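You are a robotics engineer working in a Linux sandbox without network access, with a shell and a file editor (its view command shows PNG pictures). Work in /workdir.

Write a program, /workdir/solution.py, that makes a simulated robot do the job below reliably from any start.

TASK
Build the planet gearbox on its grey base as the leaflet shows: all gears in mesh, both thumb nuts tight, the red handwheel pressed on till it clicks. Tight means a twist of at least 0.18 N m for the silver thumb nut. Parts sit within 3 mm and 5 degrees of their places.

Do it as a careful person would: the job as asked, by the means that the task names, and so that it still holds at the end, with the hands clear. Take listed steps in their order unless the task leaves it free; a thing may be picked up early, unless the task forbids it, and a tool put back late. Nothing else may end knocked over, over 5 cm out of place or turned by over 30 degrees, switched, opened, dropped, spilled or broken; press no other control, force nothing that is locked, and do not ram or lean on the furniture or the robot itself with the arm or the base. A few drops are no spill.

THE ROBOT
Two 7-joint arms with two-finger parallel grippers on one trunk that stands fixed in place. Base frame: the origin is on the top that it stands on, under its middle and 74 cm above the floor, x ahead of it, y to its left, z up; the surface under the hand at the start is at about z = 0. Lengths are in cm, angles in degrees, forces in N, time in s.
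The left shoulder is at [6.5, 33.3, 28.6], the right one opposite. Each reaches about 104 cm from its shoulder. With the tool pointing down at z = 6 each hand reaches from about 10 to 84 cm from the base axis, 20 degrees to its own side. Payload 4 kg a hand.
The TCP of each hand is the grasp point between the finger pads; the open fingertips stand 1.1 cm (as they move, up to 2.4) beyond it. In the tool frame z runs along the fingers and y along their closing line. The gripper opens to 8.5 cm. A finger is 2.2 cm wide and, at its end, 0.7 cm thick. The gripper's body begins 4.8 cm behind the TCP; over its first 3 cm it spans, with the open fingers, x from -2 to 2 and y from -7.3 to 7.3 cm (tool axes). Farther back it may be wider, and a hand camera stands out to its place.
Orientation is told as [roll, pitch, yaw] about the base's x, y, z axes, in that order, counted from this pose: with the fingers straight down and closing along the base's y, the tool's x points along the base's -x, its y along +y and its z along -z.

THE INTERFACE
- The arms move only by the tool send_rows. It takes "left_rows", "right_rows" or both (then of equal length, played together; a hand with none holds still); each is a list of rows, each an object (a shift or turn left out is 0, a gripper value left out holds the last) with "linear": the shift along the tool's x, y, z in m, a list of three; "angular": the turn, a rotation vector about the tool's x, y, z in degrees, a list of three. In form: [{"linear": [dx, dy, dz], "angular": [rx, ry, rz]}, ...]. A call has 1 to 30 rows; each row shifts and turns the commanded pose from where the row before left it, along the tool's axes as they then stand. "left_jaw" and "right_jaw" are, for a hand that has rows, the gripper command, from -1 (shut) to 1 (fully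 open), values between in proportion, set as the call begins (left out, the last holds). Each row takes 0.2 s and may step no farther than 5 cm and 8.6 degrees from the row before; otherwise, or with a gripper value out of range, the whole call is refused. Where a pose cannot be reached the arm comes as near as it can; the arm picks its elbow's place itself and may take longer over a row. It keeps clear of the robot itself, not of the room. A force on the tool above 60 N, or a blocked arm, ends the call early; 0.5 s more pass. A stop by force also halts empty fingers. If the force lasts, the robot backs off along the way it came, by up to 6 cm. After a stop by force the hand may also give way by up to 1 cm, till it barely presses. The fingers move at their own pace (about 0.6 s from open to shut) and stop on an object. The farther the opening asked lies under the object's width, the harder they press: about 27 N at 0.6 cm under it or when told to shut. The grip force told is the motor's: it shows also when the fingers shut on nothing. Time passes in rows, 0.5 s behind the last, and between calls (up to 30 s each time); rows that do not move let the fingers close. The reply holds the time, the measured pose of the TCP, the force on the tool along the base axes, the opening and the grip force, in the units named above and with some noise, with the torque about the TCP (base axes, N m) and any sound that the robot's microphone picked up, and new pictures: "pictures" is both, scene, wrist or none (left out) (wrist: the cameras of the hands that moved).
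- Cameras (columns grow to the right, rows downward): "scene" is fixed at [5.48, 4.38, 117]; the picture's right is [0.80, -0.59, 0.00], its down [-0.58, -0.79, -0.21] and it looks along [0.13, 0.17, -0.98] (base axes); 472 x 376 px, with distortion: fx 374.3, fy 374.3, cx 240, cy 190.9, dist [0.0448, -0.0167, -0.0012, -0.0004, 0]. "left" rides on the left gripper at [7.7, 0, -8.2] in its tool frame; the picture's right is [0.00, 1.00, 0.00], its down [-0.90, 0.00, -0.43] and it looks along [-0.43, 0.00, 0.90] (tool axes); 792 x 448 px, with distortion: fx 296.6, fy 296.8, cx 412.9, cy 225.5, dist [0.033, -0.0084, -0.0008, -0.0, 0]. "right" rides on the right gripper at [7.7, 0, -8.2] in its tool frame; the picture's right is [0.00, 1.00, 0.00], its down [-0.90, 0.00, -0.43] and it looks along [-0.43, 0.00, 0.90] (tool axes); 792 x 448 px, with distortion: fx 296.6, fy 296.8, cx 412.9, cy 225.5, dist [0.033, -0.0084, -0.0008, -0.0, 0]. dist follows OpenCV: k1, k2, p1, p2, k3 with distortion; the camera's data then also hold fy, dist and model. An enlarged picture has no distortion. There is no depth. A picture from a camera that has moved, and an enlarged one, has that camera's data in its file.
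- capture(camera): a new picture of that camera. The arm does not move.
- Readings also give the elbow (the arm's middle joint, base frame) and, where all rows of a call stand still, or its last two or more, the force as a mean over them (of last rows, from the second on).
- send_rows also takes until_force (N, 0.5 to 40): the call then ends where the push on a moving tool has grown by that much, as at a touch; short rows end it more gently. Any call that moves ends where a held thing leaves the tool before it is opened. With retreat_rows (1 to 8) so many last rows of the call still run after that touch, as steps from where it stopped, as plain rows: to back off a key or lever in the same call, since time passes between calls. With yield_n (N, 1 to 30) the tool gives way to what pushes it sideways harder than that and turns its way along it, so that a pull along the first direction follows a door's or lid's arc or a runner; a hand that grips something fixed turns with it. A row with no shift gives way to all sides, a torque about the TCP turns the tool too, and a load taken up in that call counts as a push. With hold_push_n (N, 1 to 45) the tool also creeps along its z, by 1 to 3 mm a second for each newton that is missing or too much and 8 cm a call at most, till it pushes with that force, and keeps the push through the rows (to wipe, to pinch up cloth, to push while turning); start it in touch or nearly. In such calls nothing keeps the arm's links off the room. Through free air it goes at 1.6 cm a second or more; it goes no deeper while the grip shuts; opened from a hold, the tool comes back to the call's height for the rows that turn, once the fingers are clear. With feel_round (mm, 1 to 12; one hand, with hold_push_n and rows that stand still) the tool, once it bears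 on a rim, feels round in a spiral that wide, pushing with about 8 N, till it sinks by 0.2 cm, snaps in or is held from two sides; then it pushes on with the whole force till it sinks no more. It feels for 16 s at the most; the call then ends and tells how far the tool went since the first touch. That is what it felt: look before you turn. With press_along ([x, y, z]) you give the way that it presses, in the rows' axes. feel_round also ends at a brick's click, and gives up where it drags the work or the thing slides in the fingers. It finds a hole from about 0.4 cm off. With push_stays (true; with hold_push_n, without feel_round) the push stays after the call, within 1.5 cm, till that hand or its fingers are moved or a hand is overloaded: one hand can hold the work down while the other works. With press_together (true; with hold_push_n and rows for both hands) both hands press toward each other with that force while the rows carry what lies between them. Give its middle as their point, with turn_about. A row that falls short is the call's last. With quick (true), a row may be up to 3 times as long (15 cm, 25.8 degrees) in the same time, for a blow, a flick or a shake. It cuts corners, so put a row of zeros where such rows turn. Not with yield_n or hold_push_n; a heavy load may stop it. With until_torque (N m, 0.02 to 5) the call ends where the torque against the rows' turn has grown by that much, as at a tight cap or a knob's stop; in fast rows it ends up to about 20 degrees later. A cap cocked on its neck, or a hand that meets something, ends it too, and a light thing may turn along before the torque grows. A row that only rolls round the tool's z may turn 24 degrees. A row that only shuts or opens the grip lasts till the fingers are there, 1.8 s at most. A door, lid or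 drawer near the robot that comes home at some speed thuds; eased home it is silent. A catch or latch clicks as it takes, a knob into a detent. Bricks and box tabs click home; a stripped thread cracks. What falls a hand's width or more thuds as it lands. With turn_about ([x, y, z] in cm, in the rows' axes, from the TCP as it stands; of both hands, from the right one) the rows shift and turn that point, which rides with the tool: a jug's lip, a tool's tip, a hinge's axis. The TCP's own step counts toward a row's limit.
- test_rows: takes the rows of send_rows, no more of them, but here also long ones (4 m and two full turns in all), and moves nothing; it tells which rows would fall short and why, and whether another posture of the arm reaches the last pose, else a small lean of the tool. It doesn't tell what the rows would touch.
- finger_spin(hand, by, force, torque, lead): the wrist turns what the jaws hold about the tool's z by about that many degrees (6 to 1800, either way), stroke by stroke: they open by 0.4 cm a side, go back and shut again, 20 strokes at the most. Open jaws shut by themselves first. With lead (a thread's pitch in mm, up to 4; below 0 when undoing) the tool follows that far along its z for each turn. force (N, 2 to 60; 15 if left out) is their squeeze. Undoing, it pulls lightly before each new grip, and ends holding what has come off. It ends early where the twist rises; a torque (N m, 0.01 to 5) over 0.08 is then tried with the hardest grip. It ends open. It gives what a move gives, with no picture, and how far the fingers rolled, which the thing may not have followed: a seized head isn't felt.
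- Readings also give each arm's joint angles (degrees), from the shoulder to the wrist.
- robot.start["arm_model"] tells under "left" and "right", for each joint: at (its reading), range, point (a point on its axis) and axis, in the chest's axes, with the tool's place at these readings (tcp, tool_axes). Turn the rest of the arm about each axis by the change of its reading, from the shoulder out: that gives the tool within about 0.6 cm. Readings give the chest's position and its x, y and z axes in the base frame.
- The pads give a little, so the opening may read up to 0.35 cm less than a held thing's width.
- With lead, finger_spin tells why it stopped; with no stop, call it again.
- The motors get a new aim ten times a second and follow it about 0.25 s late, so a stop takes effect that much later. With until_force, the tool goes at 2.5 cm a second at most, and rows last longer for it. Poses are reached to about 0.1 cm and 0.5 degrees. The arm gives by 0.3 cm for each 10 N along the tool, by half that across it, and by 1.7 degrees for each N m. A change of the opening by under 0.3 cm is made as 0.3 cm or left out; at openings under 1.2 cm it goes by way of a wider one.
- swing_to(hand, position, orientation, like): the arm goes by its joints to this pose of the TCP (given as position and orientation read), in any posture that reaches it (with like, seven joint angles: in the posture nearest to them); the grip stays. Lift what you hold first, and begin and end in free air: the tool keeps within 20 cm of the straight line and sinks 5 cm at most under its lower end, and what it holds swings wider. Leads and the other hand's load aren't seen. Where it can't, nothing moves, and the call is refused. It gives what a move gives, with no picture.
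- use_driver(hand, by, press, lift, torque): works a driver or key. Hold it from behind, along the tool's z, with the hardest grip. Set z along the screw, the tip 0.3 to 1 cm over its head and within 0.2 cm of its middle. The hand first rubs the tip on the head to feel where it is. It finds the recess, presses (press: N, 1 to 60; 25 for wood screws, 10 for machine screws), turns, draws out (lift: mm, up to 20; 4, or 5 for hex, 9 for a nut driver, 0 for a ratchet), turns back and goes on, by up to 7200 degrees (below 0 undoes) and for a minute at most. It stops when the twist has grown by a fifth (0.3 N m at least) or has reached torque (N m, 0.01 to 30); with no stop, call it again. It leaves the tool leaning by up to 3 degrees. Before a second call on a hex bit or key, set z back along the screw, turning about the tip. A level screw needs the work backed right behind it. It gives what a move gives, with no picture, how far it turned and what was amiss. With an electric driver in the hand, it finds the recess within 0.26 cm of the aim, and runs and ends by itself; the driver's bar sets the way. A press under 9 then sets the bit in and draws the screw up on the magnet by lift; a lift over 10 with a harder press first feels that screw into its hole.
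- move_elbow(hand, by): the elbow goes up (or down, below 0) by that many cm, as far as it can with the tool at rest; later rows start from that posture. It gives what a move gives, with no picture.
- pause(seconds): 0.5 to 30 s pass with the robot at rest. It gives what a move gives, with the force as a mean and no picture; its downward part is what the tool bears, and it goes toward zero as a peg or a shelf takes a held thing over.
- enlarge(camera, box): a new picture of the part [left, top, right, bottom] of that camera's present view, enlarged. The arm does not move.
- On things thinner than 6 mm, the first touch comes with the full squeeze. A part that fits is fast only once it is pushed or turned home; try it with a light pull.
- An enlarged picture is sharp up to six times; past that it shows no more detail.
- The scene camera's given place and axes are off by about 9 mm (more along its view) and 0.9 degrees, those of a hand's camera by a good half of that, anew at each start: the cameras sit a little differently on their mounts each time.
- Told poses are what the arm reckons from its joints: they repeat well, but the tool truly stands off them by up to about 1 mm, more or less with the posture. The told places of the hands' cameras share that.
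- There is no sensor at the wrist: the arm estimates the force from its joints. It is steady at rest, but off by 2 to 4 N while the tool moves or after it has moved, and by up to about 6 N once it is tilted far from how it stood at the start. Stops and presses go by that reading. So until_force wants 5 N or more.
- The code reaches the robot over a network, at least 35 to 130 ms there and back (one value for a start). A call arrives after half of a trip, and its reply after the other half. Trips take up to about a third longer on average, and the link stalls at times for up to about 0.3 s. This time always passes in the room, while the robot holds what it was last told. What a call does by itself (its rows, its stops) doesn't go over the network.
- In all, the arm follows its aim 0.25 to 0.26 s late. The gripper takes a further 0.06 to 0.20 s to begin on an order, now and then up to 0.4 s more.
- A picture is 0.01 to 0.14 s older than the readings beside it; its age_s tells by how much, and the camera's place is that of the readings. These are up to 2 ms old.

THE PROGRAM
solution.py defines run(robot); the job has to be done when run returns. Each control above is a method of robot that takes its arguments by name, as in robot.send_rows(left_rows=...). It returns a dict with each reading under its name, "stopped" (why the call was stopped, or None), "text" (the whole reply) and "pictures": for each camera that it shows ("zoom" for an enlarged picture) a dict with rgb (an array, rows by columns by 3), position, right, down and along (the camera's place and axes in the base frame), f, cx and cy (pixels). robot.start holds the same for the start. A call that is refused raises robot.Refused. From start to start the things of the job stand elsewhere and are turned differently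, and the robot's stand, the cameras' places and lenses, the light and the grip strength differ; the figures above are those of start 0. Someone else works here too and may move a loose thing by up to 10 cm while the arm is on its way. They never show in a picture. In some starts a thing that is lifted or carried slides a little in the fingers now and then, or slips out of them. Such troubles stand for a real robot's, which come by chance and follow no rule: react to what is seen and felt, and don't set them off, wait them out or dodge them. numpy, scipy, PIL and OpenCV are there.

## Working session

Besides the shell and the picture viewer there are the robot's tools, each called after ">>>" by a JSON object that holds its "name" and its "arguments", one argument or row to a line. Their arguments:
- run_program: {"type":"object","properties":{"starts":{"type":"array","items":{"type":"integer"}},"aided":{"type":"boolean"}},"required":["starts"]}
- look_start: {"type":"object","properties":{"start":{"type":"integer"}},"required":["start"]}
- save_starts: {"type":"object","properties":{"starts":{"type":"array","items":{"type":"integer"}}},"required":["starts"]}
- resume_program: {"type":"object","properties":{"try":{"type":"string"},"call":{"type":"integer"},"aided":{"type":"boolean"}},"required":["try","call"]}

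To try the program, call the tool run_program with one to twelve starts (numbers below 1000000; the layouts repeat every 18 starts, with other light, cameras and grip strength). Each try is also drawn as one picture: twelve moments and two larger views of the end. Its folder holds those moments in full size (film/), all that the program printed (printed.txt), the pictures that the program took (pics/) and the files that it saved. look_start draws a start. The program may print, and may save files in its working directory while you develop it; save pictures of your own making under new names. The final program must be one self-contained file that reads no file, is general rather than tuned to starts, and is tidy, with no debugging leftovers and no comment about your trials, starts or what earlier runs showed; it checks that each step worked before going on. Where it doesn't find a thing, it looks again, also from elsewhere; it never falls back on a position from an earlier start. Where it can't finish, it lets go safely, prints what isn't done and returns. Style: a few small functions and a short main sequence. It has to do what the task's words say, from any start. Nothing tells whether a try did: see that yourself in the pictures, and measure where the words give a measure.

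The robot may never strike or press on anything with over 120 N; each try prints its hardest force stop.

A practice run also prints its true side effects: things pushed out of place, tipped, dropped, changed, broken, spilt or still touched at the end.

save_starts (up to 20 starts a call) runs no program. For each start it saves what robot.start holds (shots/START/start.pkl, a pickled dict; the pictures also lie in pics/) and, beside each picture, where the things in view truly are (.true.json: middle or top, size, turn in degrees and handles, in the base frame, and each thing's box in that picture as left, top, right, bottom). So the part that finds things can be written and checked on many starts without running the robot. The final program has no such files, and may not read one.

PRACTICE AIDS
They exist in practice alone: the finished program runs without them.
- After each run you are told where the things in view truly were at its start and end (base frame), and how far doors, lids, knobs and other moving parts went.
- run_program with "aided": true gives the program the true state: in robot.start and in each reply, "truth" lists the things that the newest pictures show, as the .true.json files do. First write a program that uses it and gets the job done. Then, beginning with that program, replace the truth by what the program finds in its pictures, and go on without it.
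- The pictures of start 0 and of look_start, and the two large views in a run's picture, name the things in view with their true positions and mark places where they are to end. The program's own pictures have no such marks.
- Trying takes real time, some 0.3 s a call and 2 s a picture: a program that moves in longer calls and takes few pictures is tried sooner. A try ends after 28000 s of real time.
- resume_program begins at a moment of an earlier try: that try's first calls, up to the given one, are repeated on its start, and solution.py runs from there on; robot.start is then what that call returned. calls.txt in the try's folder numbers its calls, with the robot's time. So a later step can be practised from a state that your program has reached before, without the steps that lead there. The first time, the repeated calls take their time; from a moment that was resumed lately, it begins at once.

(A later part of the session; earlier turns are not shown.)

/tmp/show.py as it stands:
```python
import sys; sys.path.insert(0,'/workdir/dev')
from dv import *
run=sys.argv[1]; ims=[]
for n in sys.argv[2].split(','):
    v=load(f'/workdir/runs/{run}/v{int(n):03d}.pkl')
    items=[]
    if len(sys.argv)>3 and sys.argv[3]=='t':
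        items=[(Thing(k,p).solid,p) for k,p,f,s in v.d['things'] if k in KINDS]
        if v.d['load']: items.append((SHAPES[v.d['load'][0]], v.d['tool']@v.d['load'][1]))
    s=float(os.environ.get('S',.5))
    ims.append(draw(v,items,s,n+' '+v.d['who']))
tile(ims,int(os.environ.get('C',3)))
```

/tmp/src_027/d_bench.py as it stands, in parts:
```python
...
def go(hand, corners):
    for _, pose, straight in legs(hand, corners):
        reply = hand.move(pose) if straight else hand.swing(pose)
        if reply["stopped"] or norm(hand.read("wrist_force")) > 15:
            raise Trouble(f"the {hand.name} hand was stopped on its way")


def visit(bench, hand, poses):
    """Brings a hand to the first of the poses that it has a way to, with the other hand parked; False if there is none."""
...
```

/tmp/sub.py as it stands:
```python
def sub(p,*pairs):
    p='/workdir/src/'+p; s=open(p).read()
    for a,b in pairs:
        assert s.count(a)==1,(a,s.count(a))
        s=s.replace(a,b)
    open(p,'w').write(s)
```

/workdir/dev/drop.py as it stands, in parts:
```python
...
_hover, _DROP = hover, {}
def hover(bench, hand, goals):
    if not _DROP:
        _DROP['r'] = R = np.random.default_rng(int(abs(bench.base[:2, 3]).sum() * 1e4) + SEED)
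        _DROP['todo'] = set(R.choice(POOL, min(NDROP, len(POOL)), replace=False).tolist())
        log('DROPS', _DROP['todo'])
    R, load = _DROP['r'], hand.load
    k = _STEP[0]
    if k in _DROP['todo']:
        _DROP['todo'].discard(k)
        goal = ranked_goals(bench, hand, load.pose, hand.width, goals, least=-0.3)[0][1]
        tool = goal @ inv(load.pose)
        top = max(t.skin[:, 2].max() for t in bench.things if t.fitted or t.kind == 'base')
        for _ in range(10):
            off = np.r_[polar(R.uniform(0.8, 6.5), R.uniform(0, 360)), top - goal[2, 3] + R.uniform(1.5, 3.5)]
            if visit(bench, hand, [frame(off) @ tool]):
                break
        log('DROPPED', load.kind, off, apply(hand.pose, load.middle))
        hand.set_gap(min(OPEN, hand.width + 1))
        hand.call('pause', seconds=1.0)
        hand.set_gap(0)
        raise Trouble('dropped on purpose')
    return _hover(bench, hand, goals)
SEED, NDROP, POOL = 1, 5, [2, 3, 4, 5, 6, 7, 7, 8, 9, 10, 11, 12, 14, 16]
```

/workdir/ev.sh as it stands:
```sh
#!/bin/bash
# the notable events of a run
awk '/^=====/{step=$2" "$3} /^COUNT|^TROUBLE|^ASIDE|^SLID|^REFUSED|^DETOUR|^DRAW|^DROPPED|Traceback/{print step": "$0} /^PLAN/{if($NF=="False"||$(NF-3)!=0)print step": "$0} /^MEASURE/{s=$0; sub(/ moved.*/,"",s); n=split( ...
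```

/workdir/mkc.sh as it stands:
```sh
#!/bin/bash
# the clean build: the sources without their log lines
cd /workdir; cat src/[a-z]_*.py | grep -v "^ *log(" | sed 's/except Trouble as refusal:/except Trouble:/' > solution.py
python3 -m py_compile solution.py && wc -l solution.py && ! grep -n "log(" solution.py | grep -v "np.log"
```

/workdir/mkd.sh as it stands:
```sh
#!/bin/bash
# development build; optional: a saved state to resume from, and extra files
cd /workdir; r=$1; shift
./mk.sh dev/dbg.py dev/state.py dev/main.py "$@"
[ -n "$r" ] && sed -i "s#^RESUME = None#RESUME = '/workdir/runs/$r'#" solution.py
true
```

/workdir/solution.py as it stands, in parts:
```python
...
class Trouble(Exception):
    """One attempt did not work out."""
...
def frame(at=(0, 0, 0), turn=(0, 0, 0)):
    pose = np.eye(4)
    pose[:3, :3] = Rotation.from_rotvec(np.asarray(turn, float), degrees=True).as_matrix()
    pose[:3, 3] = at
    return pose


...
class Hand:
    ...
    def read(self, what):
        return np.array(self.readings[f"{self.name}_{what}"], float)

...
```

View /tmp/a.png

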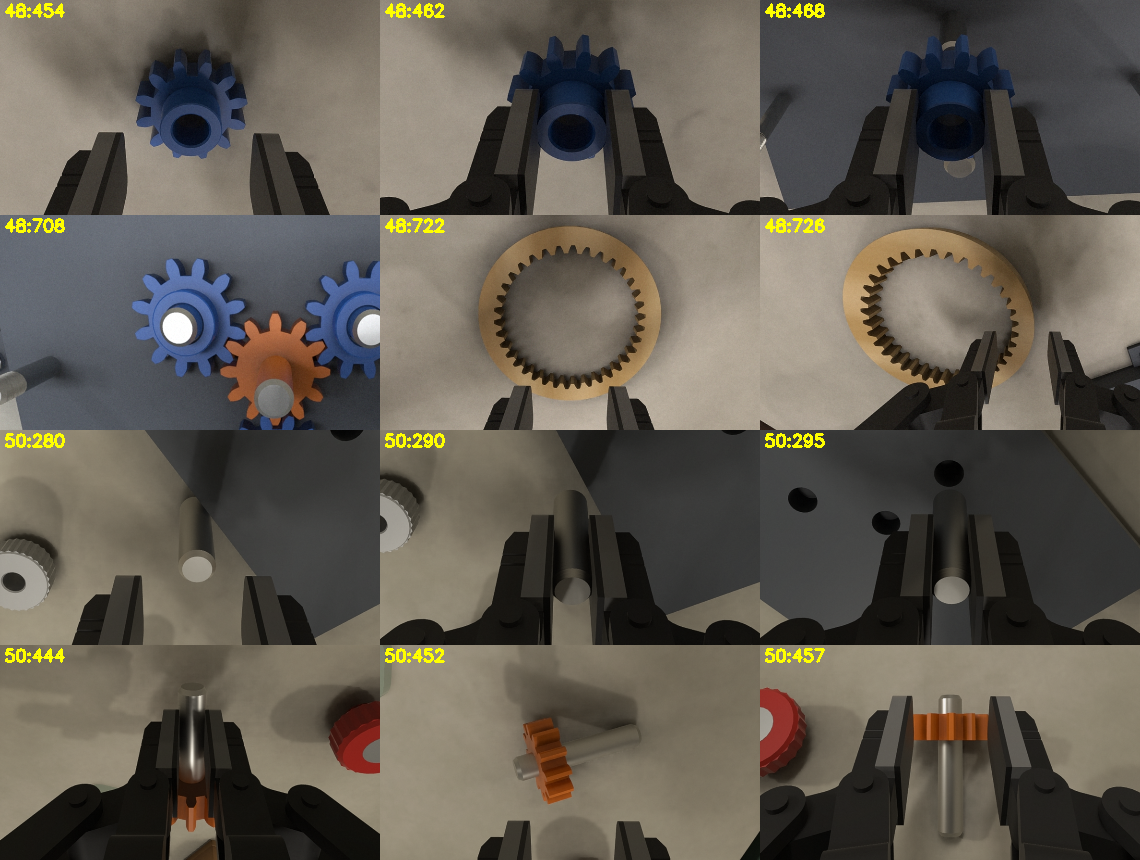

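```bash
cd /workdir; python3 - <<'E'
import glob,os,cv2,re,numpy as np
rows=[]
for s in (48,50):
    calls=[l.split() for l in open(f'runs/029_start{s}/calls.txt')]
    names=''.join({'send_rows':'s','swing_to':'w','pause':'p','enlarge':'E','finger_spin':'F','move_elbow':'m'}[c[-1]] for c in calls)
    f=sorted(glob.glob(f'runs/029_start{s}/pics/*_zoom.png'),key=lambda p:int(os.path.basename(p).split('_')[0]))
    print(names.count('E'),len(f))
    for m in re.finditer('sssspEs?w+ssswpE',names):
        k=names[:m.start()+6].count('E')-1; r=[]
        for p in f[k:k+3]:
            im=cv2.resize(cv2.imread(p),(380,215)); cv2.putText(im,f'{s}:{m.start()}',(4,16),0,.55,(0,255,255),2); r.append(im)
        rows.append(np.hstack(r))
cv2.imwrite('/tmp/a.png',np.vstack(rows))
E
```

```text
193 193
188 188
```

View /tmp/a.png

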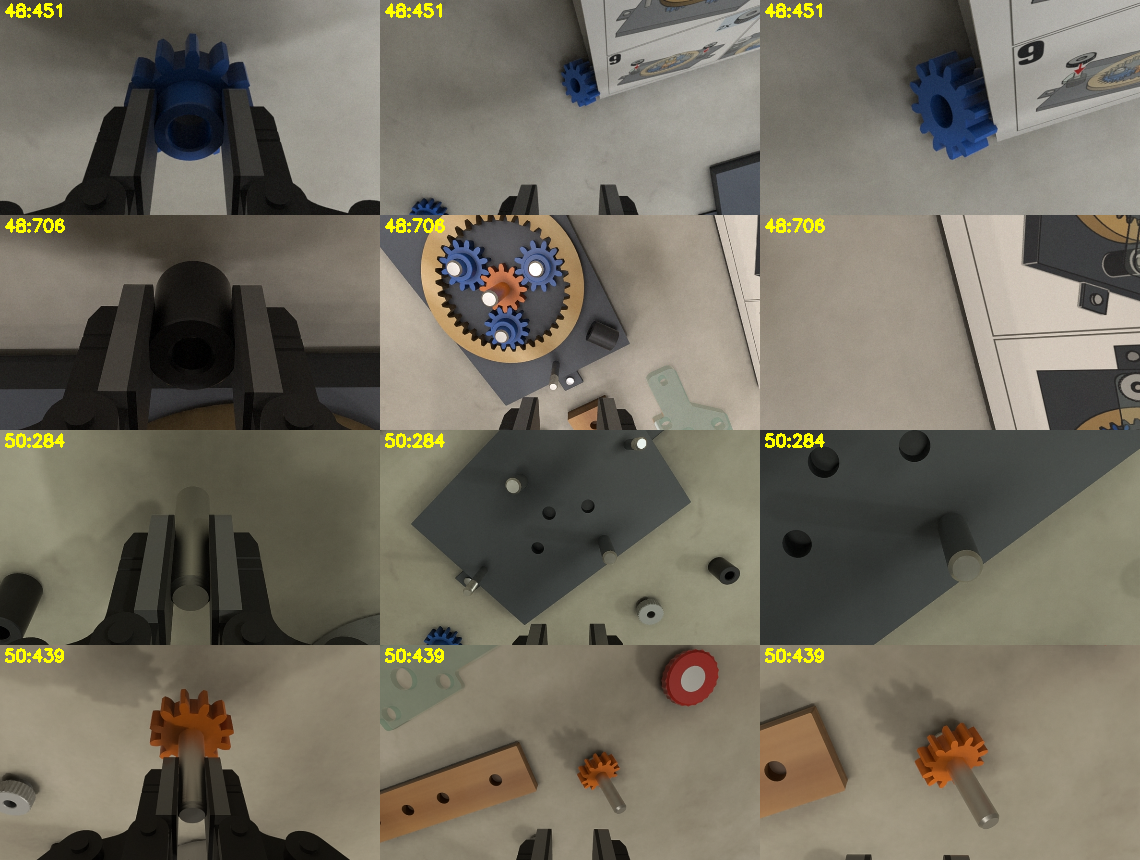

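```bash
cd /workdir; cat > /tmp/e.py <<'E'
import sys,re; sys.path.insert(0,'/tmp')
from sub import sub
sub('d_bench.py',('''            raise Trouble(f"the {hand.name} hand was stopped on its way")''','''            raise Trouble(f"the {hand.name} hand was stopped on its way ({reply['stopped'] or 'it feels a push'})")'''))
s=open('/workdir/dev/drop.py').read()
s=s.replace('''            if visit(bench, hand, [frame(off) @ tool]):
''','''            if k % 2 == _DROP.setdefault('par', R.integers(2)):
                off[:2] += R.uniform(0.1, 0.9) * (hand.pose - tool)[:2, 3]
            if visit(bench, hand, [frame(off) @ tool]):
''').replace("SEED, NDROP, POOL = 1, 5, [2, 3, 4, 5, 6, 7, 7, 8, 9, 10, 11, 12, 14, 16]","SEED, NDROP, POOL = 7, 5, [1, 2, 3, 4, 5, 6, 7, 8, 9, 10, 11, 12, 14, 16]")
open('/workdir/dev/drop.py','w').write(s)
E
python3 /tmp/e.py; ./mkd.sh "" dev/drop.py; tail -n 14 solution.py | cut -c1-130
```

```text
1662 solution.py
        top = max(t.skin[:, 2].max() for t in bench.things if t.fitted or t.kind == 'base')
        for _ in range(10):
            off = np.r_[polar(R.uniform(0.8, 6.5), R.uniform(0, 360)), top - goal[2, 3] + R.uniform(1.5, 3.5)]
            if k % 2 == _DROP.setdefault('par', R.integers(2)):
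                off[:2] += R.uniform(0.1, 0.9) * (hand.pose - tool)[:2, 3]
            if visit(bench, hand, [frame(off) @ tool]):
                break
        log('DROPPED', load.kind, off, apply(hand.pose, load.middle))
        hand.set_gap(min(OPEN, hand.width + 1))
        hand.call('pause', seconds=1.0)
        hand.set_gap(0)
        raise Trouble('dropped on purpose')
    return _hover(bench, hand, goals)
SEED, NDROP, POOL = 7, 5, [1, 2, 3, 4, 5, 6, 7, 8, 9, 10, 11, 12, 14, 16]
```

>>> {"name": "run_program", "arguments": {
  "starts": [53,54,55,56,57,58,59,60]
}}

```text
start 53: the program ran to its end; ended at 2904 s after 1262 calls; force stops 0; side effects: none; picture: runs/030_start53/film.png
truly, at the start (base frame, cm): steel axle middle [44.8, -33.5, 2.3], turned -87.0 degrees; blue planet gear middle [39.9, 39.2, 1.2], turned 58.0 degrees; steel axle middle [34.7, -29.4, 2.3], turned 165.0 degrees; blue planet gear middle [-0.1, 17.6, 1.2], turned 103.0 degrees; steel axle middle [38.8, -10.7, 2.3], turned 75.0 degrees; blue planet gear middle [29.8, 42.9, 1.2], turned -87.0 degrees; orange sun gear middle [38.2, -35.9, 3.3], turned -75.0 degrees; plywood ring gear middle [32.4, 25.8, 0.7], turned 6.0 degrees; clear bridge plate middle [50.5, -24.8, 0.5], turned 177.0 degrees; black spacer middle [20.6, -15.8, 1.3], turned -56.0 degrees; black spacer middle [9.6, -14.9, 1.3], turned 111.0 degrees; brass collar bush middle [14.4, -18.4, 0.9], turned -27.0 degrees; silver thumb nut middle [43.4, -16.5, 0.9], turned 154.0 degrees; silver thumb nut middle [30.2, -43.0, 0.9], turned 12.0 degrees; red handwheel middle [41.8, -43.8, 1.2], turned 94.0 degrees; gearbox leaflet middle [52.6, 10.3, 13.3], turned -93.0 degrees
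truly, at the end (base frame, cm): steel axle middle [27.5, -0.6, 2.7], turned -28.0 degrees; blue planet gear middle [27.5, -0.6, 2.8], turned -77.0 degrees; steel axle middle [27.5, 5.6, 2.7], turned 135.0 degrees; blue planet gear middle [32.9, 2.5, 2.8], turned 44.0 degrees; steel axle middle [32.9, 2.5, 2.7], turned 44.0 degrees; blue planet gear middle [27.5, 5.6, 2.8], turned -165.0 degrees; orange sun gear middle [29.3, 2.5, 3.9], turned 31.0 degrees; plywood ring gear middle [29.3, 2.5, 2.3], turned 80.0 degrees; clear bridge plate middle [30.2, 2.5, 4.5], turned -90.0 degrees; black spacer middle [29.3, -6.2, 2.8], turned -118.0 degrees; black spacer middle [29.4, 11.3, 2.8], turned 117.0 degrees; brass collar bush middle [29.3, 2.5, 5.0], turned -12.0 degrees; silver thumb nut middle [29.3, -6.3, 5.8], turned -172.0 degrees; silver thumb nut middle [29.3, 11.3, 5.8], turned 27.0 degrees; red handwheel middle [29.3, 2.5, 7.3], turned 168.0 degrees
Setback in fitting the planet: dropped on purpose.
Setback in fitting the planet: the planet is not where it was.
Setback in fitting the ring: dropped on purpose.
Setback in fitting the spacer: dropped on purpose.
Setback in fitting the spacer: dropped on purpose.
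Setback in fitting the nut: dropped on purpose.
Setback in fitting the nut: no nut is to be found where it can be gripped.
Setback in fitting the nut: no nut is to be found where it can be gripped.
Setback in fitting the nut: no nut is to be found where it can be gripped.
The gearbox is built.

start 54: the program ran to its end; ended at 3254 s after 1497 calls; force stops 0; side effects: none; picture: runs/030_start54/film.png
truly, at the start (base frame, cm): steel axle middle [50.5, -24.2, 2.3], turned -122.0 degrees; blue planet gear middle [13.4, 47.6, 1.2], turned 89.0 degrees; steel axle middle [16.9, -3.7, 2.3], turned 143.0 degrees; blue planet gear middle [14.6, 63.3, 1.2], turned 115.0 degrees; steel axle middle [37.7, 2.1, 2.3], turned -12.0 degrees; blue planet gear middle [47.5, 57.0, 1.2], turned -158.0 degrees; orange sun gear middle [48.6, 14.8, 1.8], turned 64.0 degrees; plywood ring gear middle [30.7, 47.0, 0.7], turned -118.0 degrees; clear bridge plate middle [44.5, -4.4, 0.5], turned -91.0 degrees; black spacer middle [23.7, 0.3, 1.3], turned -69.0 degrees; black spacer middle [28.0, 8.6, 1.3], turned -17.0 degrees; brass collar bush middle [11.7, -10.6, 0.9], turned 116.0 degrees; silver thumb nut middle [18.7, -11.6, 0.9], turned -174.0 degrees; silver thumb nut middle [22.1, 9.5, 0.9], turned 99.0 degrees; red handwheel middle [34.4, -21.8, 1.2], turned -24.0 degrees; gearbox leaflet middle [60.9, 21.4, 13.3], turned -87.0 degrees
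truly, at the end (base frame, cm): steel axle middle [32.5, 19.4, 2.7], turned -78.0 degrees; blue planet gear middle [37.9, 22.5, 2.8], turned 105.0 degrees; steel axle middle [32.5, 25.6, 2.7], turned 143.0 degrees; blue planet gear middle [32.5, 19.4, 2.8], turned -16.0 degrees; steel axle middle [37.9, 22.5, 2.7], turned 19.0 degrees; blue planet gear middle [32.5, 25.6, 2.8], turned 15.0 degrees; orange sun gear middle [34.3, 22.5, 3.9], turned -90.0 degrees; plywood ring gear middle [34.3, 22.5, 2.3], turned 160.0 degrees; clear bridge plate middle [35.2, 22.5, 4.5], turned -90.0 degrees; black spacer middle [34.3, 31.4, 2.8], turned -39.0 degrees; black spacer middle [34.3, 13.8, 2.8], turned -32.0 degrees; silver thumb nut middle [34.3, 31.3, 5.8], turned -122.0 degrees; silver thumb nut middle [34.3, 13.7, 5.8], turned 60.0 degrees; red handwheel middle [34.3, 22.5, 7.3], turned -99.0 degrees
Setback in fitting the axle: dropped on purpose.
Setback in fitting the planet: dropped on purpose.
Setback in fitting the planet: dropped on purpose.
Setback in fitting the bush: dropped on purpose.
Setback in fitting the bush: the fingers did not get the bush.
Setback in fitting the nut: the nut is not where it was.
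Setback in fitting the wheel: dropped on purpose.
The gearbox is built.

start 55: the program ran to its end; ended at 2950 s after 1346 calls; force stops 0; side effects: none; picture: runs/030_start55/film.png
truly, at the start (base frame, cm): steel axle middle [37.9, -28.8, 2.3], turned 49.0 degrees; blue planet gear middle [24.1, 52.1, 1.2], turned -130.0 degrees; steel axle middle [42.3, -17.3, 2.3], turned -113.0 degrees; blue planet gear middle [21.0, 26.8, 1.2], turned -150.0 degrees; steel axle middle [45.8, 10.2, 2.3], turned -43.0 degrees; blue planet gear middle [32.6, 51.2, 1.2], turned 13.0 degrees; orange sun gear middle [46.7, 1.7, 3.3], turned -12.0 degrees; plywood ring gear middle [37.7, 36.9, 0.7], turned 161.0 degrees; clear bridge plate middle [55.3, -13.0, 0.5], turned -148.0 degrees; black spacer middle [22.3, -20.7, 1.3], turned 170.0 degrees; black spacer middle [40.7, -5.6, 1.3], turned -117.0 degrees; brass collar bush middle [19.5, 3.9, 0.9], turned -29.0 degrees; silver thumb nut middle [16.7, -13.7, 0.9], turned -127.0 degrees; silver thumb nut middle [14.5, -7.3, 0.9], turned 103.0 degrees; red handwheel middle [47.9, -26.2, 1.2], turned -21.0 degrees; gearbox leaflet middle [61.6, 20.8, 13.3], turned -92.0 degrees
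truly, at the end (base frame, cm): steel axle middle [32.5, 9.4, 2.7], turned 79.0 degrees; blue planet gear middle [32.5, 15.6, 2.8], turned 134.0 degrees; steel axle middle [32.5, 15.6, 2.7], turned -81.0 degrees; blue planet gear middle [32.5, 9.4, 2.8], turned 105.0 degrees; steel axle middle [37.9, 12.5, 2.7], turned -11.0 degrees; blue planet gear middle [37.9, 12.5, 2.8], turned -15.0 degrees; orange sun gear middle [34.3, 12.5, 3.9], turned 31.0 degrees; plywood ring gear middle [34.4, 12.5, 2.3], turned -170.0 degrees; clear bridge plate middle [35.2, 12.5, 4.5], turned -90.0 degrees; black spacer middle [34.3, 3.6, 2.8], turned 155.0 degrees; black spacer middle [34.3, 21.4, 2.8], turned -74.0 degrees; brass collar bush middle [34.3, 12.5, 5.0], turned 138.0 degrees; silver thumb nut middle [34.3, 21.3, 5.8], turned -108.0 degrees; silver thumb nut middle [34.3, 3.7, 5.8], turned 96.0 degrees; red handwheel middle [34.3, 12.5, 7.3], turned 24.0 degrees
Setback in fitting the sun: dropped on purpose.
Setback in fitting the planet: dropped on purpose.
Setback in fitting the spacer: dropped on purpose.
Setback in fitting the spacer: the left hand was stopped on its way (stopped in row 4 (left hand): the held thing left the tool; the commanded pose is now the measured one).
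Setback in fitting the plate: dropped on purpose.
Setback in fitting the bush: dropped on purpose.
The gearbox is built.

start 56: the program ran to its end; ended at 2971 s after 1270 calls; force stops 0; side effects: none; picture: runs/030_start56/film.png
truly, at the start (base frame, cm): steel axle middle [47.0, 11.5, 2.3], turned -116.0 degrees; blue planet gear middle [44.5, 45.0, 1.2], turned -18.0 degrees; steel axle middle [58.6, -23.5, 2.3], turned 23.0 degrees; blue planet gear middle [41.4, 37.2, 1.2], turned 59.0 degrees; steel axle middle [30.9, -26.4, 2.3], turned 10.0 degrees; blue planet gear middle [11.7, 47.7, 1.2], turned 105.0 degrees; orange sun gear middle [27.4, -36.5, 3.3], turned -88.0 degrees; plywood ring gear middle [27.0, 31.9, 0.7], turned 68.0 degrees; clear bridge plate middle [44.1, -13.0, 0.5], turned -90.0 degrees; black spacer middle [42.0, 0.3, 1.3], turned -90.0 degrees; black spacer middle [26.8, -1.0, 1.3], turned -114.0 degrees; brass collar bush middle [55.5, -14.7, 0.9], turned 16.0 degrees; silver thumb nut middle [47.1, 2.9, 0.9], turned -19.0 degrees; silver thumb nut middle [22.2, -15.0, 0.9], turned 75.0 degrees; red handwheel middle [36.1, -37.0, 1.2], turned -100.0 degrees; axle holder middle [34.3, -13.0, 0.8], turned -90.0 degrees
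truly, at the end (base frame, cm): steel axle middle [37.9, 12.5, 2.7], turned -134.0 degrees; blue planet gear middle [32.5, 15.6, 2.8], turned -107.0 degrees; steel axle middle [32.5, 15.6, 2.7], turned 126.0 degrees; blue planet gear middle [37.9, 12.5, 2.8], turned 13.0 degrees; steel axle middle [32.5, 9.4, 2.7], turned -56.0 degrees; blue planet gear middle [32.5, 9.4, 2.8], turned -85.0 degrees; orange sun gear middle [34.3, 12.5, 3.9], turned -175.0 degrees; plywood ring gear middle [34.2, 12.7, 2.3], turned 38.0 degrees; clear bridge plate middle [35.2, 12.5, 4.6], turned -90.0 degrees; black spacer middle [34.3, 3.7, 2.9], turned -119.0 degrees; black spacer middle [34.3, 21.3, 2.9], turned -84.0 degrees; brass collar bush middle [30.5, 12.2, 2.5], turned 83.0 degrees; silver thumb nut middle [47.1, 2.9, 0.9], turned -19.0 degrees; silver thumb nut middle [22.2, -15.0, 0.9], turned 75.0 degrees; red handwheel middle [36.1, -37.0, 1.2], turned -100.0 degrees
Setback in fitting the axle: dropped on purpose.
Setback in fitting the planet: dropped on purpose.
Setback in fitting the plate: dropped on purpose.
Setback in fitting the bush: dropped on purpose.
Setback in fitting the bush: no bush is to be found where it can be gripped.
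Setback in fitting the bush: no bush is to be found where it can be gripped.
Setback in fitting the bush: no bush is to be found where it can be gripped.
Setback in fitting the bush: no bush is to be found where it can be gripped.
Setback in fitting the bush: no bush is to be found where it can be gripped.
Setback in fitting the bush: no bush is to be found where it can be gripped.
Setback in fitting the bush: no bush is to be found where it can be gripped.
Setback in fitting the bush: no bush is to be found where it can be gripped.
Setback in fitting the bush: no bush is to be found where it can be gripped.
Setback in fitting the bush: no bush is to be found where it can be gripped.
Setback in fitting the bush: no bush is to be found where it can be gripped.
Setback in fitting the bush: no bush is to be found where it can be gripped.
Setback in fitting the bush: no bush is to be found where it can be gripped.
Stopped: fitting the bush did not work in 14 attempts. Not done: collar bush, thumb nut, tightening it, thumb nut, tightening it, handwheel.

start 57: the program ran to its end; ended at 2934 s after 1313 calls; force stops 0; side effects: none; picture: runs/030_start57/film.png
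truly, at the start (base frame, cm): steel axle middle [44.0, -2.3, 2.3], turned 130.0 degrees; blue planet gear middle [30.9, 35.5, 1.2], turned -135.0 degrees; steel axle middle [26.0, 12.4, 2.3], turned 17.0 degrees; blue planet gear middle [44.9, 43.7, 1.2], turned 151.0 degrees; steel axle middle [48.3, 0.0, 2.3], turned -39.0 degrees; blue planet gear middle [35.5, 59.0, 1.2], turned 128.0 degrees; orange sun gear middle [51.1, -14.1, 3.3], turned -108.0 degrees; clear bridge plate middle [52.1, -25.0, 0.5], turned 104.0 degrees; black spacer middle [19.0, -3.2, 1.3], turned 155.0 degrees; black spacer middle [20.0, 25.5, 1.3], turned 95.0 degrees; brass collar bush middle [16.6, -9.3, 0.9], turned 132.0 degrees; silver thumb nut middle [24.3, -21.6, 0.9], turned -5.0 degrees; silver thumb nut middle [22.3, -27.0, 0.9], turned -180.0 degrees; red handwheel middle [16.0, -20.4, 1.2], turned -11.0 degrees; gearbox leaflet middle [61.9, 13.7, 13.3], turned -91.0 degrees; axle holder middle [34.3, -13.0, 0.8], turned -90.0 degrees
truly, at the end (base frame, cm): steel axle middle [32.5, 9.4, 2.7], turned 95.0 degrees; blue planet gear middle [37.9, 12.5, 2.8], turned -134.0 degrees; steel axle middle [37.9, 12.5, 2.7], turned 2.0 degrees; blue planet gear middle [32.5, 15.6, 2.8], turned 78.0 degrees; steel axle middle [32.5, 15.6, 2.7], turned 6.0 degrees; blue planet gear middle [32.5, 9.4, 2.8], turned 134.0 degrees; orange sun gear middle [34.3, 12.5, 3.9], turned -91.0 degrees; plywood ring gear middle [34.2, 12.5, 2.3], turned -60.0 degrees; clear bridge plate middle [35.2, 12.5, 4.5], turned -90.0 degrees; black spacer middle [34.3, 3.7, 2.8], turned 139.0 degrees; black spacer middle [34.4, 21.3, 2.8], turned -77.0 degrees; brass collar bush middle [34.3,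 12.5, 5.0], turned 176.0 degrees; silver thumb nut middle [34.3, 3.7, 5.8], turned -20.0 degrees; silver thumb nut middle [34.3, 21.3, 5.8], turned -179.0 degrees; red handwheel middle [34.3, 12.5, 7.3], turned 19.0 degrees
Setback in fitting the axle: dropped on purpose.
Setback in fitting the axle: the axle is not where it was.
Setback in fitting the spacer: dropped on purpose.
Setback in fitting the plate: dropped on purpose.
Setback in fitting the plate: the left hand was stopped on its way (stopped in row 6 (left hand): the held thing left the tool; the commanded pose is now the measured one).
Setback in fitting the plate: the left hand was stopped on its way (stopped (left hand): the held thing left the tool; the commanded pose is now the measured one).
Setback in fitting the nut: dropped on purpose.
Setback in fitting the nut: dropped on purpose.
The gearbox is built.

start 58: the program ran to its end; ended at 3705 s after 1659 calls; force stops 0; side effects: none; picture: runs/030_start58/film.png
truly, at the start (base frame, cm): steel axle middle [18.2, 23.0, 2.3], turned 90.0 degrees; steel axle middle [27.5, 4.4, 2.3], turned -73.0 degrees; blue planet gear middle [21.6, 45.3, 1.2], turned 75.0 degrees; steel axle middle [58.5, 2.7, 2.3], turned -158.0 degrees; orange sun gear middle [27.8, -11.7, 3.3], turned 88.0 degrees; plywood ring gear middle [36.9, 46.1, 0.7], turned 110.0 degrees; clear bridge plate middle [43.1, -1.6, 0.5], turned -89.0 degrees; black spacer middle [27.1, -0.9, 1.3], turned -177.0 degrees; black spacer middle [21.1, 35.8, 1.3], turned 54.0 degrees; brass collar bush middle [51.5, -24.6, 0.9], turned 123.0 degrees; silver thumb nut middle [41.7, -29.1, 0.9], turned -176.0 degrees; silver thumb nut middle [30.5, -21.7, 0.9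], turned -96.0 degrees; red handwheel middle [19.0, -14.0, 1.2], turned 105.0 degrees; axle holder middle [34.3, -3.0, 0.8], turned -90.0 degrees; gearbox leaflet middle [61.1, 31.2, 13.3], turned -89.0 degrees
truly, at the end (base frame, cm): steel axle middle [37.9, 22.5, 2.7], turned 90.0 degrees; blue planet gear middle [32.5, 25.6, 2.8], turned 106.0 degrees; steel axle middle [32.5, 19.4, 2.7], turned 77.0 degrees; blue planet gear middle [37.9, 22.5, 2.8], turned -14.0 degrees; steel axle middle [32.5, 25.6, 2.7], turned 7.0 degrees; blue planet gear middle [32.5, 19.4, 2.8], turned -77.0 degrees; orange sun gear middle [34.3, 22.5, 3.9], turned 150.0 degrees; plywood ring gear middle [34.2, 22.5, 2.3], turned 90.0 degrees; clear bridge plate middle [35.2, 22.5, 4.5], turned -90.0 degrees; black spacer middle [34.4, 31.3, 2.8], turned 54.0 degrees; brass collar bush middle [34.3, 22.5, 5.0], turned 178.0 degrees; silver thumb nut middle [34.3, 31.3, 5.8], turned -39.0 degrees; silver thumb nut middle [34.3, 13.7, 5.8], turned -94.0 degrees; red handwheel middle [34.3, 22.5, 7.3], turned 150.0 degrees
Setback in fitting the axle: dropped on purpose.
Setback in fitting the sun: the sun is not where it was.
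Setback in fitting the planet: dropped on purpose.
Setback in fitting the planet: dropped on purpose.
Setback in fitting the planet: no planet is to be found where it can be gripped.
Setback in fitting the plate: dropped on purpose.
Setback in fitting the bush: dropped on purpose.
Setback in fitting the bush: the fingers did not get the bush.
Setback in fitting the bush: no bush is to be found where it can be gripped.
The gearbox is built.

start 59: the program ran to its end; ended at 2862 s after 1242 calls; force stops 0; side effects: none; picture: runs/030_start59/film.png
truly, at the start (base frame, cm): steel axle middle [21.1, -19.3, 2.3], turned 10.0 degrees; blue planet gear middle [40.1, 5.5, 1.2], turned 42.0 degrees; blue planet gear middle [7.6, 22.9, 1.2], turned 106.0 degrees; steel axle middle [25.0, -64.8, 2.3], turned 42.0 degrees; blue planet gear middle [39.2, 26.0, 1.2], turned -123.0 degrees; orange sun gear middle [35.0, -25.9, 2.9], turned -127.0 degrees; plywood ring gear middle [27.1, 7.9, 0.7], turned -99.0 degrees; clear bridge plate middle [39.1, -38.0, 0.5], turned -90.0 degrees; black spacer middle [46.5, -43.8, 1.3], turned 16.0 degrees; brass collar bush middle [17.1, -49.6, 0.9], turned 127.0 degrees; silver thumb nut middle [49.6, -34.3, 0.9], turned -128.0 degrees; silver thumb nut middle [40.7, -19.8, 0.9], turned 36.0 degrees; red handwheel middle [13.5, -57.1, 1.2], turned -164.0 degrees; gearbox leaflet middle [55.9, -4.4, 13.3], turned -95.0 degrees; black heel post middle [28.7, -81.5, 2.6], turned -90.0 degrees; axle holder middle [29.3, -38.0, 0.8], turned -90.0 degrees
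truly, at the end (base frame, cm): steel axle middle [32.9, -12.5, 2.7], turned 24.0 degrees; blue planet gear middle [32.9, -12.5, 2.8], turned -15.0 degrees; steel axle middle [27.5, -9.4, 2.7], turned -98.0 degrees; blue planet gear middle [27.5, -15.6, 2.8], turned -136.0 degrees; steel axle middle [27.5, -15.6, 2.7], turned 164.0 degrees; blue planet gear middle [27.5, -9.4, 2.8], turned -165.0 degrees; orange sun gear middle [29.3, -12.5, 3.9], turned 31.0 degrees; plywood ring gear middle [29.2, -12.5, 2.3], turned 170.0 degrees; clear bridge plate middle [30.2, -12.5, 4.5], turned -90.0 degrees; black spacer middle [29.2, -21.3, 2.8], turned 154.0 degrees; black spacer middle [29.3, -3.8, 2.8], turned 120.0 degrees; brass collar bush middle [29.3, -12.5, 5.0], turned -176.0 degrees; silver thumb nut middle [29.3, -3.7, 5.8], turned -83.0 degrees; silver thumb nut middle [29.3, -21.3, 5.8], turned 102.0 degrees; red handwheel middle [29.3, -12.5, 7.3], turned -44.0 degrees
Setback in fitting the sun: dropped on purpose.
Setback in fitting the planet: dropped on purpose.
Setback in fitting the plate: dropped on purpose.
Setback in fitting the bush: dropped on purpose.
Setback in fitting the nut: dropped on purpose.
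The gearbox is built.

start 60: the program ran to its end; ended at 3254 s after 1563 calls; force stops 0; side effects: none; picture: runs/030_start60/film.png
truly, at the start (base frame, cm): steel axle middle [52.7, -14.3, 2.3], turned -97.0 degrees; steel axle middle [47.1, 23.7, 2.3], turned -108.0 degrees; blue planet gear middle [18.8, 37.5, 1.2], turned -126.0 degrees; steel axle middle [45.2, 7.0, 2.3], turned -82.0 degrees; blue planet gear middle [24.0, 26.7, 1.2], turned 63.0 degrees; orange sun gear middle [18.9, -25.6, 3.3], turned 16.0 degrees; plywood ring gear middle [43.4, 50.6, 0.7], turned -117.0 degrees; clear bridge plate middle [44.1, -13.0, 0.5], turned -90.0 degrees; black spacer middle [49.5, -28.8, 1.3], turned 30.0 degrees; black spacer middle [17.1, -35.2, 1.3], turned 155.0 degrees; brass collar bush middle [37.4, -36.3, 0.9], turned 128.0 degrees; silver thumb nut middle [13.4, -5.7, 0.9], turned 95.0 degrees; silver thumb nut middle [46.2, 0.9, 0.9], turned 41.0 degrees; red handwheel middle [24.1, -14.9, 1.2], turned -74.0 degrees; gearbox leaflet middle [60.9, 13.4, 13.3], turned -90.0 degrees; axle holder middle [34.3, -13.0, 0.8], turned -90.0 degrees
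truly, at the end (base frame, cm): steel axle middle [32.5, 9.4, 2.7], turned -37.0 degrees; blue planet gear middle [32.5, 9.4, 2.8], turned 106.0 degrees; steel axle middle [32.5, 15.6, 2.7], turned -88.0 degrees; blue planet gear middle [32.5, 15.6, 2.8], turned -103.0 degrees; steel axle middle [37.9, 12.5, 2.7], turned -67.0 degrees; blue planet gear middle [37.9, 12.5, 2.8], turned -15.0 degrees; orange sun gear middle [34.3, 12.5, 3.9], turned 119.0 degrees; plywood ring gear middle [34.3, 12.5, 2.3], turned 170.0 degrees; clear bridge plate middle [35.2, 12.5, 4.5], turned -90.0 degrees; black spacer middle [34.4, 21.3, 2.8], turned -126.0 degrees; black spacer middle [34.4, 3.7, 2.8], turned -130.0 degrees; brass collar bush middle [34.3, 12.5, 5.0], turned -173.0 degrees; silver thumb nut middle [34.3, 21.3, 5.8], turned 98.0 degrees; silver thumb nut middle [34.3, 3.7, 5.8], turned -40.0 degrees; red handwheel middle [34.3, 12.5, 7.3], turned -45.0 degrees
Setback in fitting the axle: the right hand was stopped on its way (stopped (right hand): the held thing left the tool; the commanded pose is now the measured one).
Setback in fitting the axle: the axle is not where it was.
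Setback in fitting the planet: dropped on purpose.
Setback in fitting the spacer: dropped on purpose.
Setback in fitting the spacer: dropped on purpose.
Setback in fitting the plate: dropped on purpose.
Setback in fitting the plate: no plate is to be found where it can be gripped.
Setback in fitting the plate: no plate is to be found where it can be gripped.
Setback in fitting the nut: the nut is not where it was.
The gearbox is built.
```

```bash
cd /workdir; awk '/^===== 11/{p=1} p' runs/030_start56/log.txt | grep "^SEEN\|^MEAS\|^DRAW\|^PLAN\|^DROP\|look_at" | sed 's/  */ /g' | cut -c1-90 | head -14; for s in 53 60; do echo == $s; W=100 ./ev.sh 030_start$s | grep -v "DETOUR\|SEAT" | tail -n 12; done
```

```text
 look v168 left look_at [ 55.5 -14.94 0.93] 6.073044093403152
 look v169 left look_at [ 55.5 -14.94 0.93] 6.073044093403152
MEASURE bush [ 55.55 -14.6 0.85] 0.0 0.97 moved [ 0.05 0.34 -0.08] 2
PLAN bush left [-43.86 67.62 41.13 0. 71.25 90.1 ] 0 4.2 71 True
DROPPED bush [-4.16 0.42 5.05] [30.1 12.94 10.03]
SEEN bush [29.9 12.52 3.09] 134 0.82
 look v173 left look_at [29.9 12.52 3.09] 6.073044093403152
 look v174 left look_at [29.9 12.52 3.09] 6.073044093403152
MEASURE bush [30.03 12.46 3.38] 134.1 0.94 moved [ 0.13 -0.06 0.3 ] 2
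DRAW bush [29.74 12.48 4.59] [-1. 0. 0.] 29.8
SEEN bush [30.1 12.61 3.14] 141 0.83
 look v177 left look_at [30.1 12.61 3.14] 6.073044093403152
 look v178 left look_at [30.1 12.61 3.14] 6.073044093403152
MEASURE bush [30.14 12.6 3.26] 140.0 0.9 moved [ 0.04 -0.01 0.13] 2
== 53
8 spacer: PLAN spacer left [-57.54 40.47 101.2 1.06 38.31 -13.83] 1 3.6 87 True
9 spacer: DROPPED spacer [-11.95 -17.84 8.84] [17.37 -6.51 11.73]
9 spacer: TROUBLE Trouble('dropped on purpose')
14 thumb: PLAN nut right [-23.49 33.86 129.18 1.77 28.95 2.49] 12 4.3 41 True
14 thumb: DROPPED nut [-0.87 0.17 3.51] [28.5 11.47 10.03]
14 thumb: TROUBLE Trouble('dropped on purpose')
14 thumb: DRAW nut [25.21 11.87 3.2 ] [-0.17 0.98 0. ] 25.6
14 thumb: TROUBLE Trouble('no nut is to be found where it can be gripped')
14 thumb: DRAW nut [25.16 12.61 3.27] [-0.17 0.98 0. ] 26.7
14 thumb: TROUBLE Trouble('no nut is to be found where it can be gripped')
14 thumb: DRAW nut [25.13 12.76 3.24] [-0.17 0.98 0. ] 33.9
14 thumb: TROUBLE Trouble('no nut is to be found where it can be gripped')
== 60
9 spacer: ASIDE spacer [ 22.34 -27.5 2.46] 180 [-50.93 63. 79.35 -63.44 58.63 134.72]
9 spacer: DROPPED spacer [ -4.43 -33.63 7.74] [ 29.93 -12.35 10.56]
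9 spacer: TROUBLE Trouble('dropped on purpose')
10 bridge: DROPPED plate [-2.92 -3.27 4.77] [31.4 9.24 9.35]
10 bridge: TROUBLE Trouble('dropped on purpose')
10 bridge: TROUBLE Trouble('no plate is to be found where it can be gripped')
10 bridge: TROUBLE Trouble('no plate is to be found where it can be gripped')
10 bridge: PLAN plate right [ 78.03 41.36 106.13 -17.24 31.83 -35.98] 9 4.8 38 False
10 bridge: ASIDE plate [ 54.34 -27.49 -0.03] 0 [ 13.24 43.02 102.34 0.62 34.71 -107.27]
14 thumb: MEASURE nut [11.34 -6.7 0.76] 0.0 0.01 moved [-2.05 -0.95 -0.07] 2
14 thumb: TROUBLE Trouble('the nut is not where it was')
14 thumb: PLAN nut left [-86.66 43.14 102.28 -9.91 44.81 -28.04] 12 4.3 49 True
```

```bash
cd /workdir; awk '/^===== 11/{p=1} p' runs/030_start56/log.txt | grep "^MEAS\|^DRAW" | sed 's/  */ /g' | cut -c1-80 | sed -n 5,28p; n=$(grep look_at runs/030_start56/log.txt | tail -n 2 | awk '{print substr($2,2)}' | tr '\n' ','); S=.5 C=2 python3 /tmp/show.py 030_start56 173,174,${n%,}
```

```text
DRAW bush [29.76 12.54 4.44] [-1. 0. 0.] 39.6
MEASURE bush [30.09 12.58 3.13] 140.6 0.98 moved [-0.05 0.12 0.38] 1
DRAW bush [30.31 12.51 4.31] [1. 0. 0.] inf
MEASURE bush [30.07 12.57 3.14] 140.3 0.97 moved [-0.02 -0.01 0. ] 2
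DRAW bush [30.13 12.29 4.31] [ 0.5 -0.87 0. ] inf
MEASURE bush [30.08 12.59 3.19] 140.5 0.96 moved [0.01 0.02 0.06] 2
DRAW bush [29.7 12.49 4.37] [-1. 0. 0.] 44.8
MEASURE bush [30.09 12.64 3.1 ] 132.8 0.88 moved [ 0.03 -0.13 0.39] 2
DRAW bush [29.85 12.68 4.31] [-0.94 0.34 0. ] 56.9
MEASURE bush [30.09 12.63 3.29] 140.1 0.93 moved [ 0.04 -0.04 0.14] 2
DRAW bush [29.95 12.34 4.47] [-0.17 -0.98 0. ] 66.1
MEASURE bush [30.28 11.9 3.21] 141.3 0.87 moved [ 0.01 0.04 -0.14] 2
DRAW bush [29.86 11.79 4.41] [-0.94 -0.34 0. ] 49.4
MEASURE bush [30.26 11.9 3.06] 137.9 0.94 moved [-0.06 -0.02 -0.33] 2
DRAW bush [29.97 11.68 4.26] [-0.77 -0.64 0. ] 55.2
MEASURE bush [30.4 11.55 2.74] 147.1 0.95 moved [ 0.15 0. -0.12] 1
MEASURE bush [30.3 11.79 2.76] 145.4 0.97 moved [-0.1 0.24 0.03] 1
DRAW bush [29.82 11.82 3.92] [-0.94 0.34 0. ] 83.1
MEASURE bush [30.27 11.99 3.21] 150.1 0.91 moved [-0.04 -0.2 0.61] 2
DRAW bush [29.93 12.39 4.34] [-0.17 0.98 0. ] 81.3
MEASURE bush [30.28 12.3 2.81] 145.7 0.95 moved [-0.04 0.18 -0.4 ] 1
DRAW bush [30.03 12.69 3.97] [-0.17 0.98 0. ] 110.2
MEASURE bush [30.25 12.31 2.79] 145.4 0.97 moved [-0.1 0.16 -0.45] 1
DRAW bush [29.77 12.45 3.96] [-0.94 0.34 0. ] 90.3
```

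View /tmp/a.png

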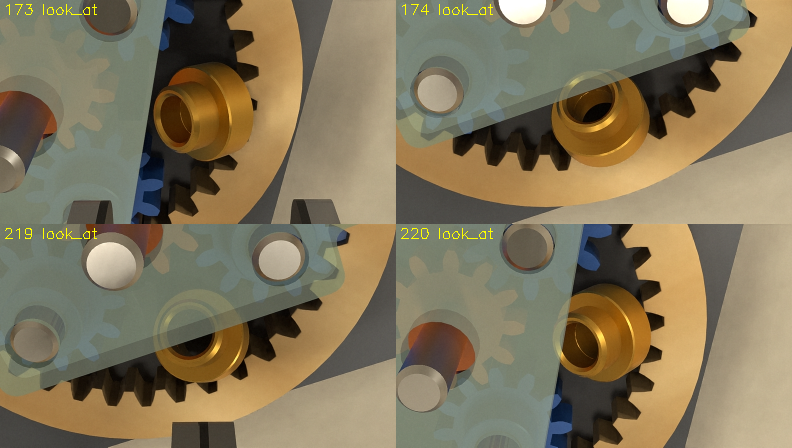

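```bash
cd /workdir; cat > /tmp/e.py <<'E'
import sys,re; sys.path.insert(0,'/tmp')
from sub import sub
sub('d_bench.py',('''raise Trouble(f"the {hand.name} hand was stopped on its way ({reply['stopped'] or 'it feels a push'})")''','''raise Trouble(reply["stopped"] or f"the {hand.name} hand feels a push on its way")'''))
E
python3 /tmp/e.py; ./mkc.sh; python3 /tmp/lint.py; diff solution.py dev/solution_029.py; grep -n "open(\|pickle\|truth\|RESUME\|purpose" solution.py; grep -n "#" solution.py | grep -v "# ----" | cut -c1-150
```

```text
1535 solution.py
unused globals ['run']
long fit_edges 27
long calibrate 30
706c706
<             raise Trouble(reply["stopped"] or f"the {hand.name} hand feels a push on its way")
---
>             raise Trouble(f"the {hand.name} hand was stopped on its way")
29:SETBACKS = Trouble, ArithmeticError, ValueError   # a fit that breaks down on an odd picture is a failed attempt too
828:    period: float       # the turn after which it looks the same again; 0 if it is round
829:    two_way: bool       # whether either end may be up
830:    bands: list = ()    # where it is gripped; only the first will do for its seat
831:    tips: float = 0     # how far down it the fingertips may go at its seat
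832:    level: float = 0    # how high over the base it comes to rest
833:    entry: float = 0    # how high over that it first meets the gearbox
834:    lying: float = 90   # how far it leans when it has fallen over
```

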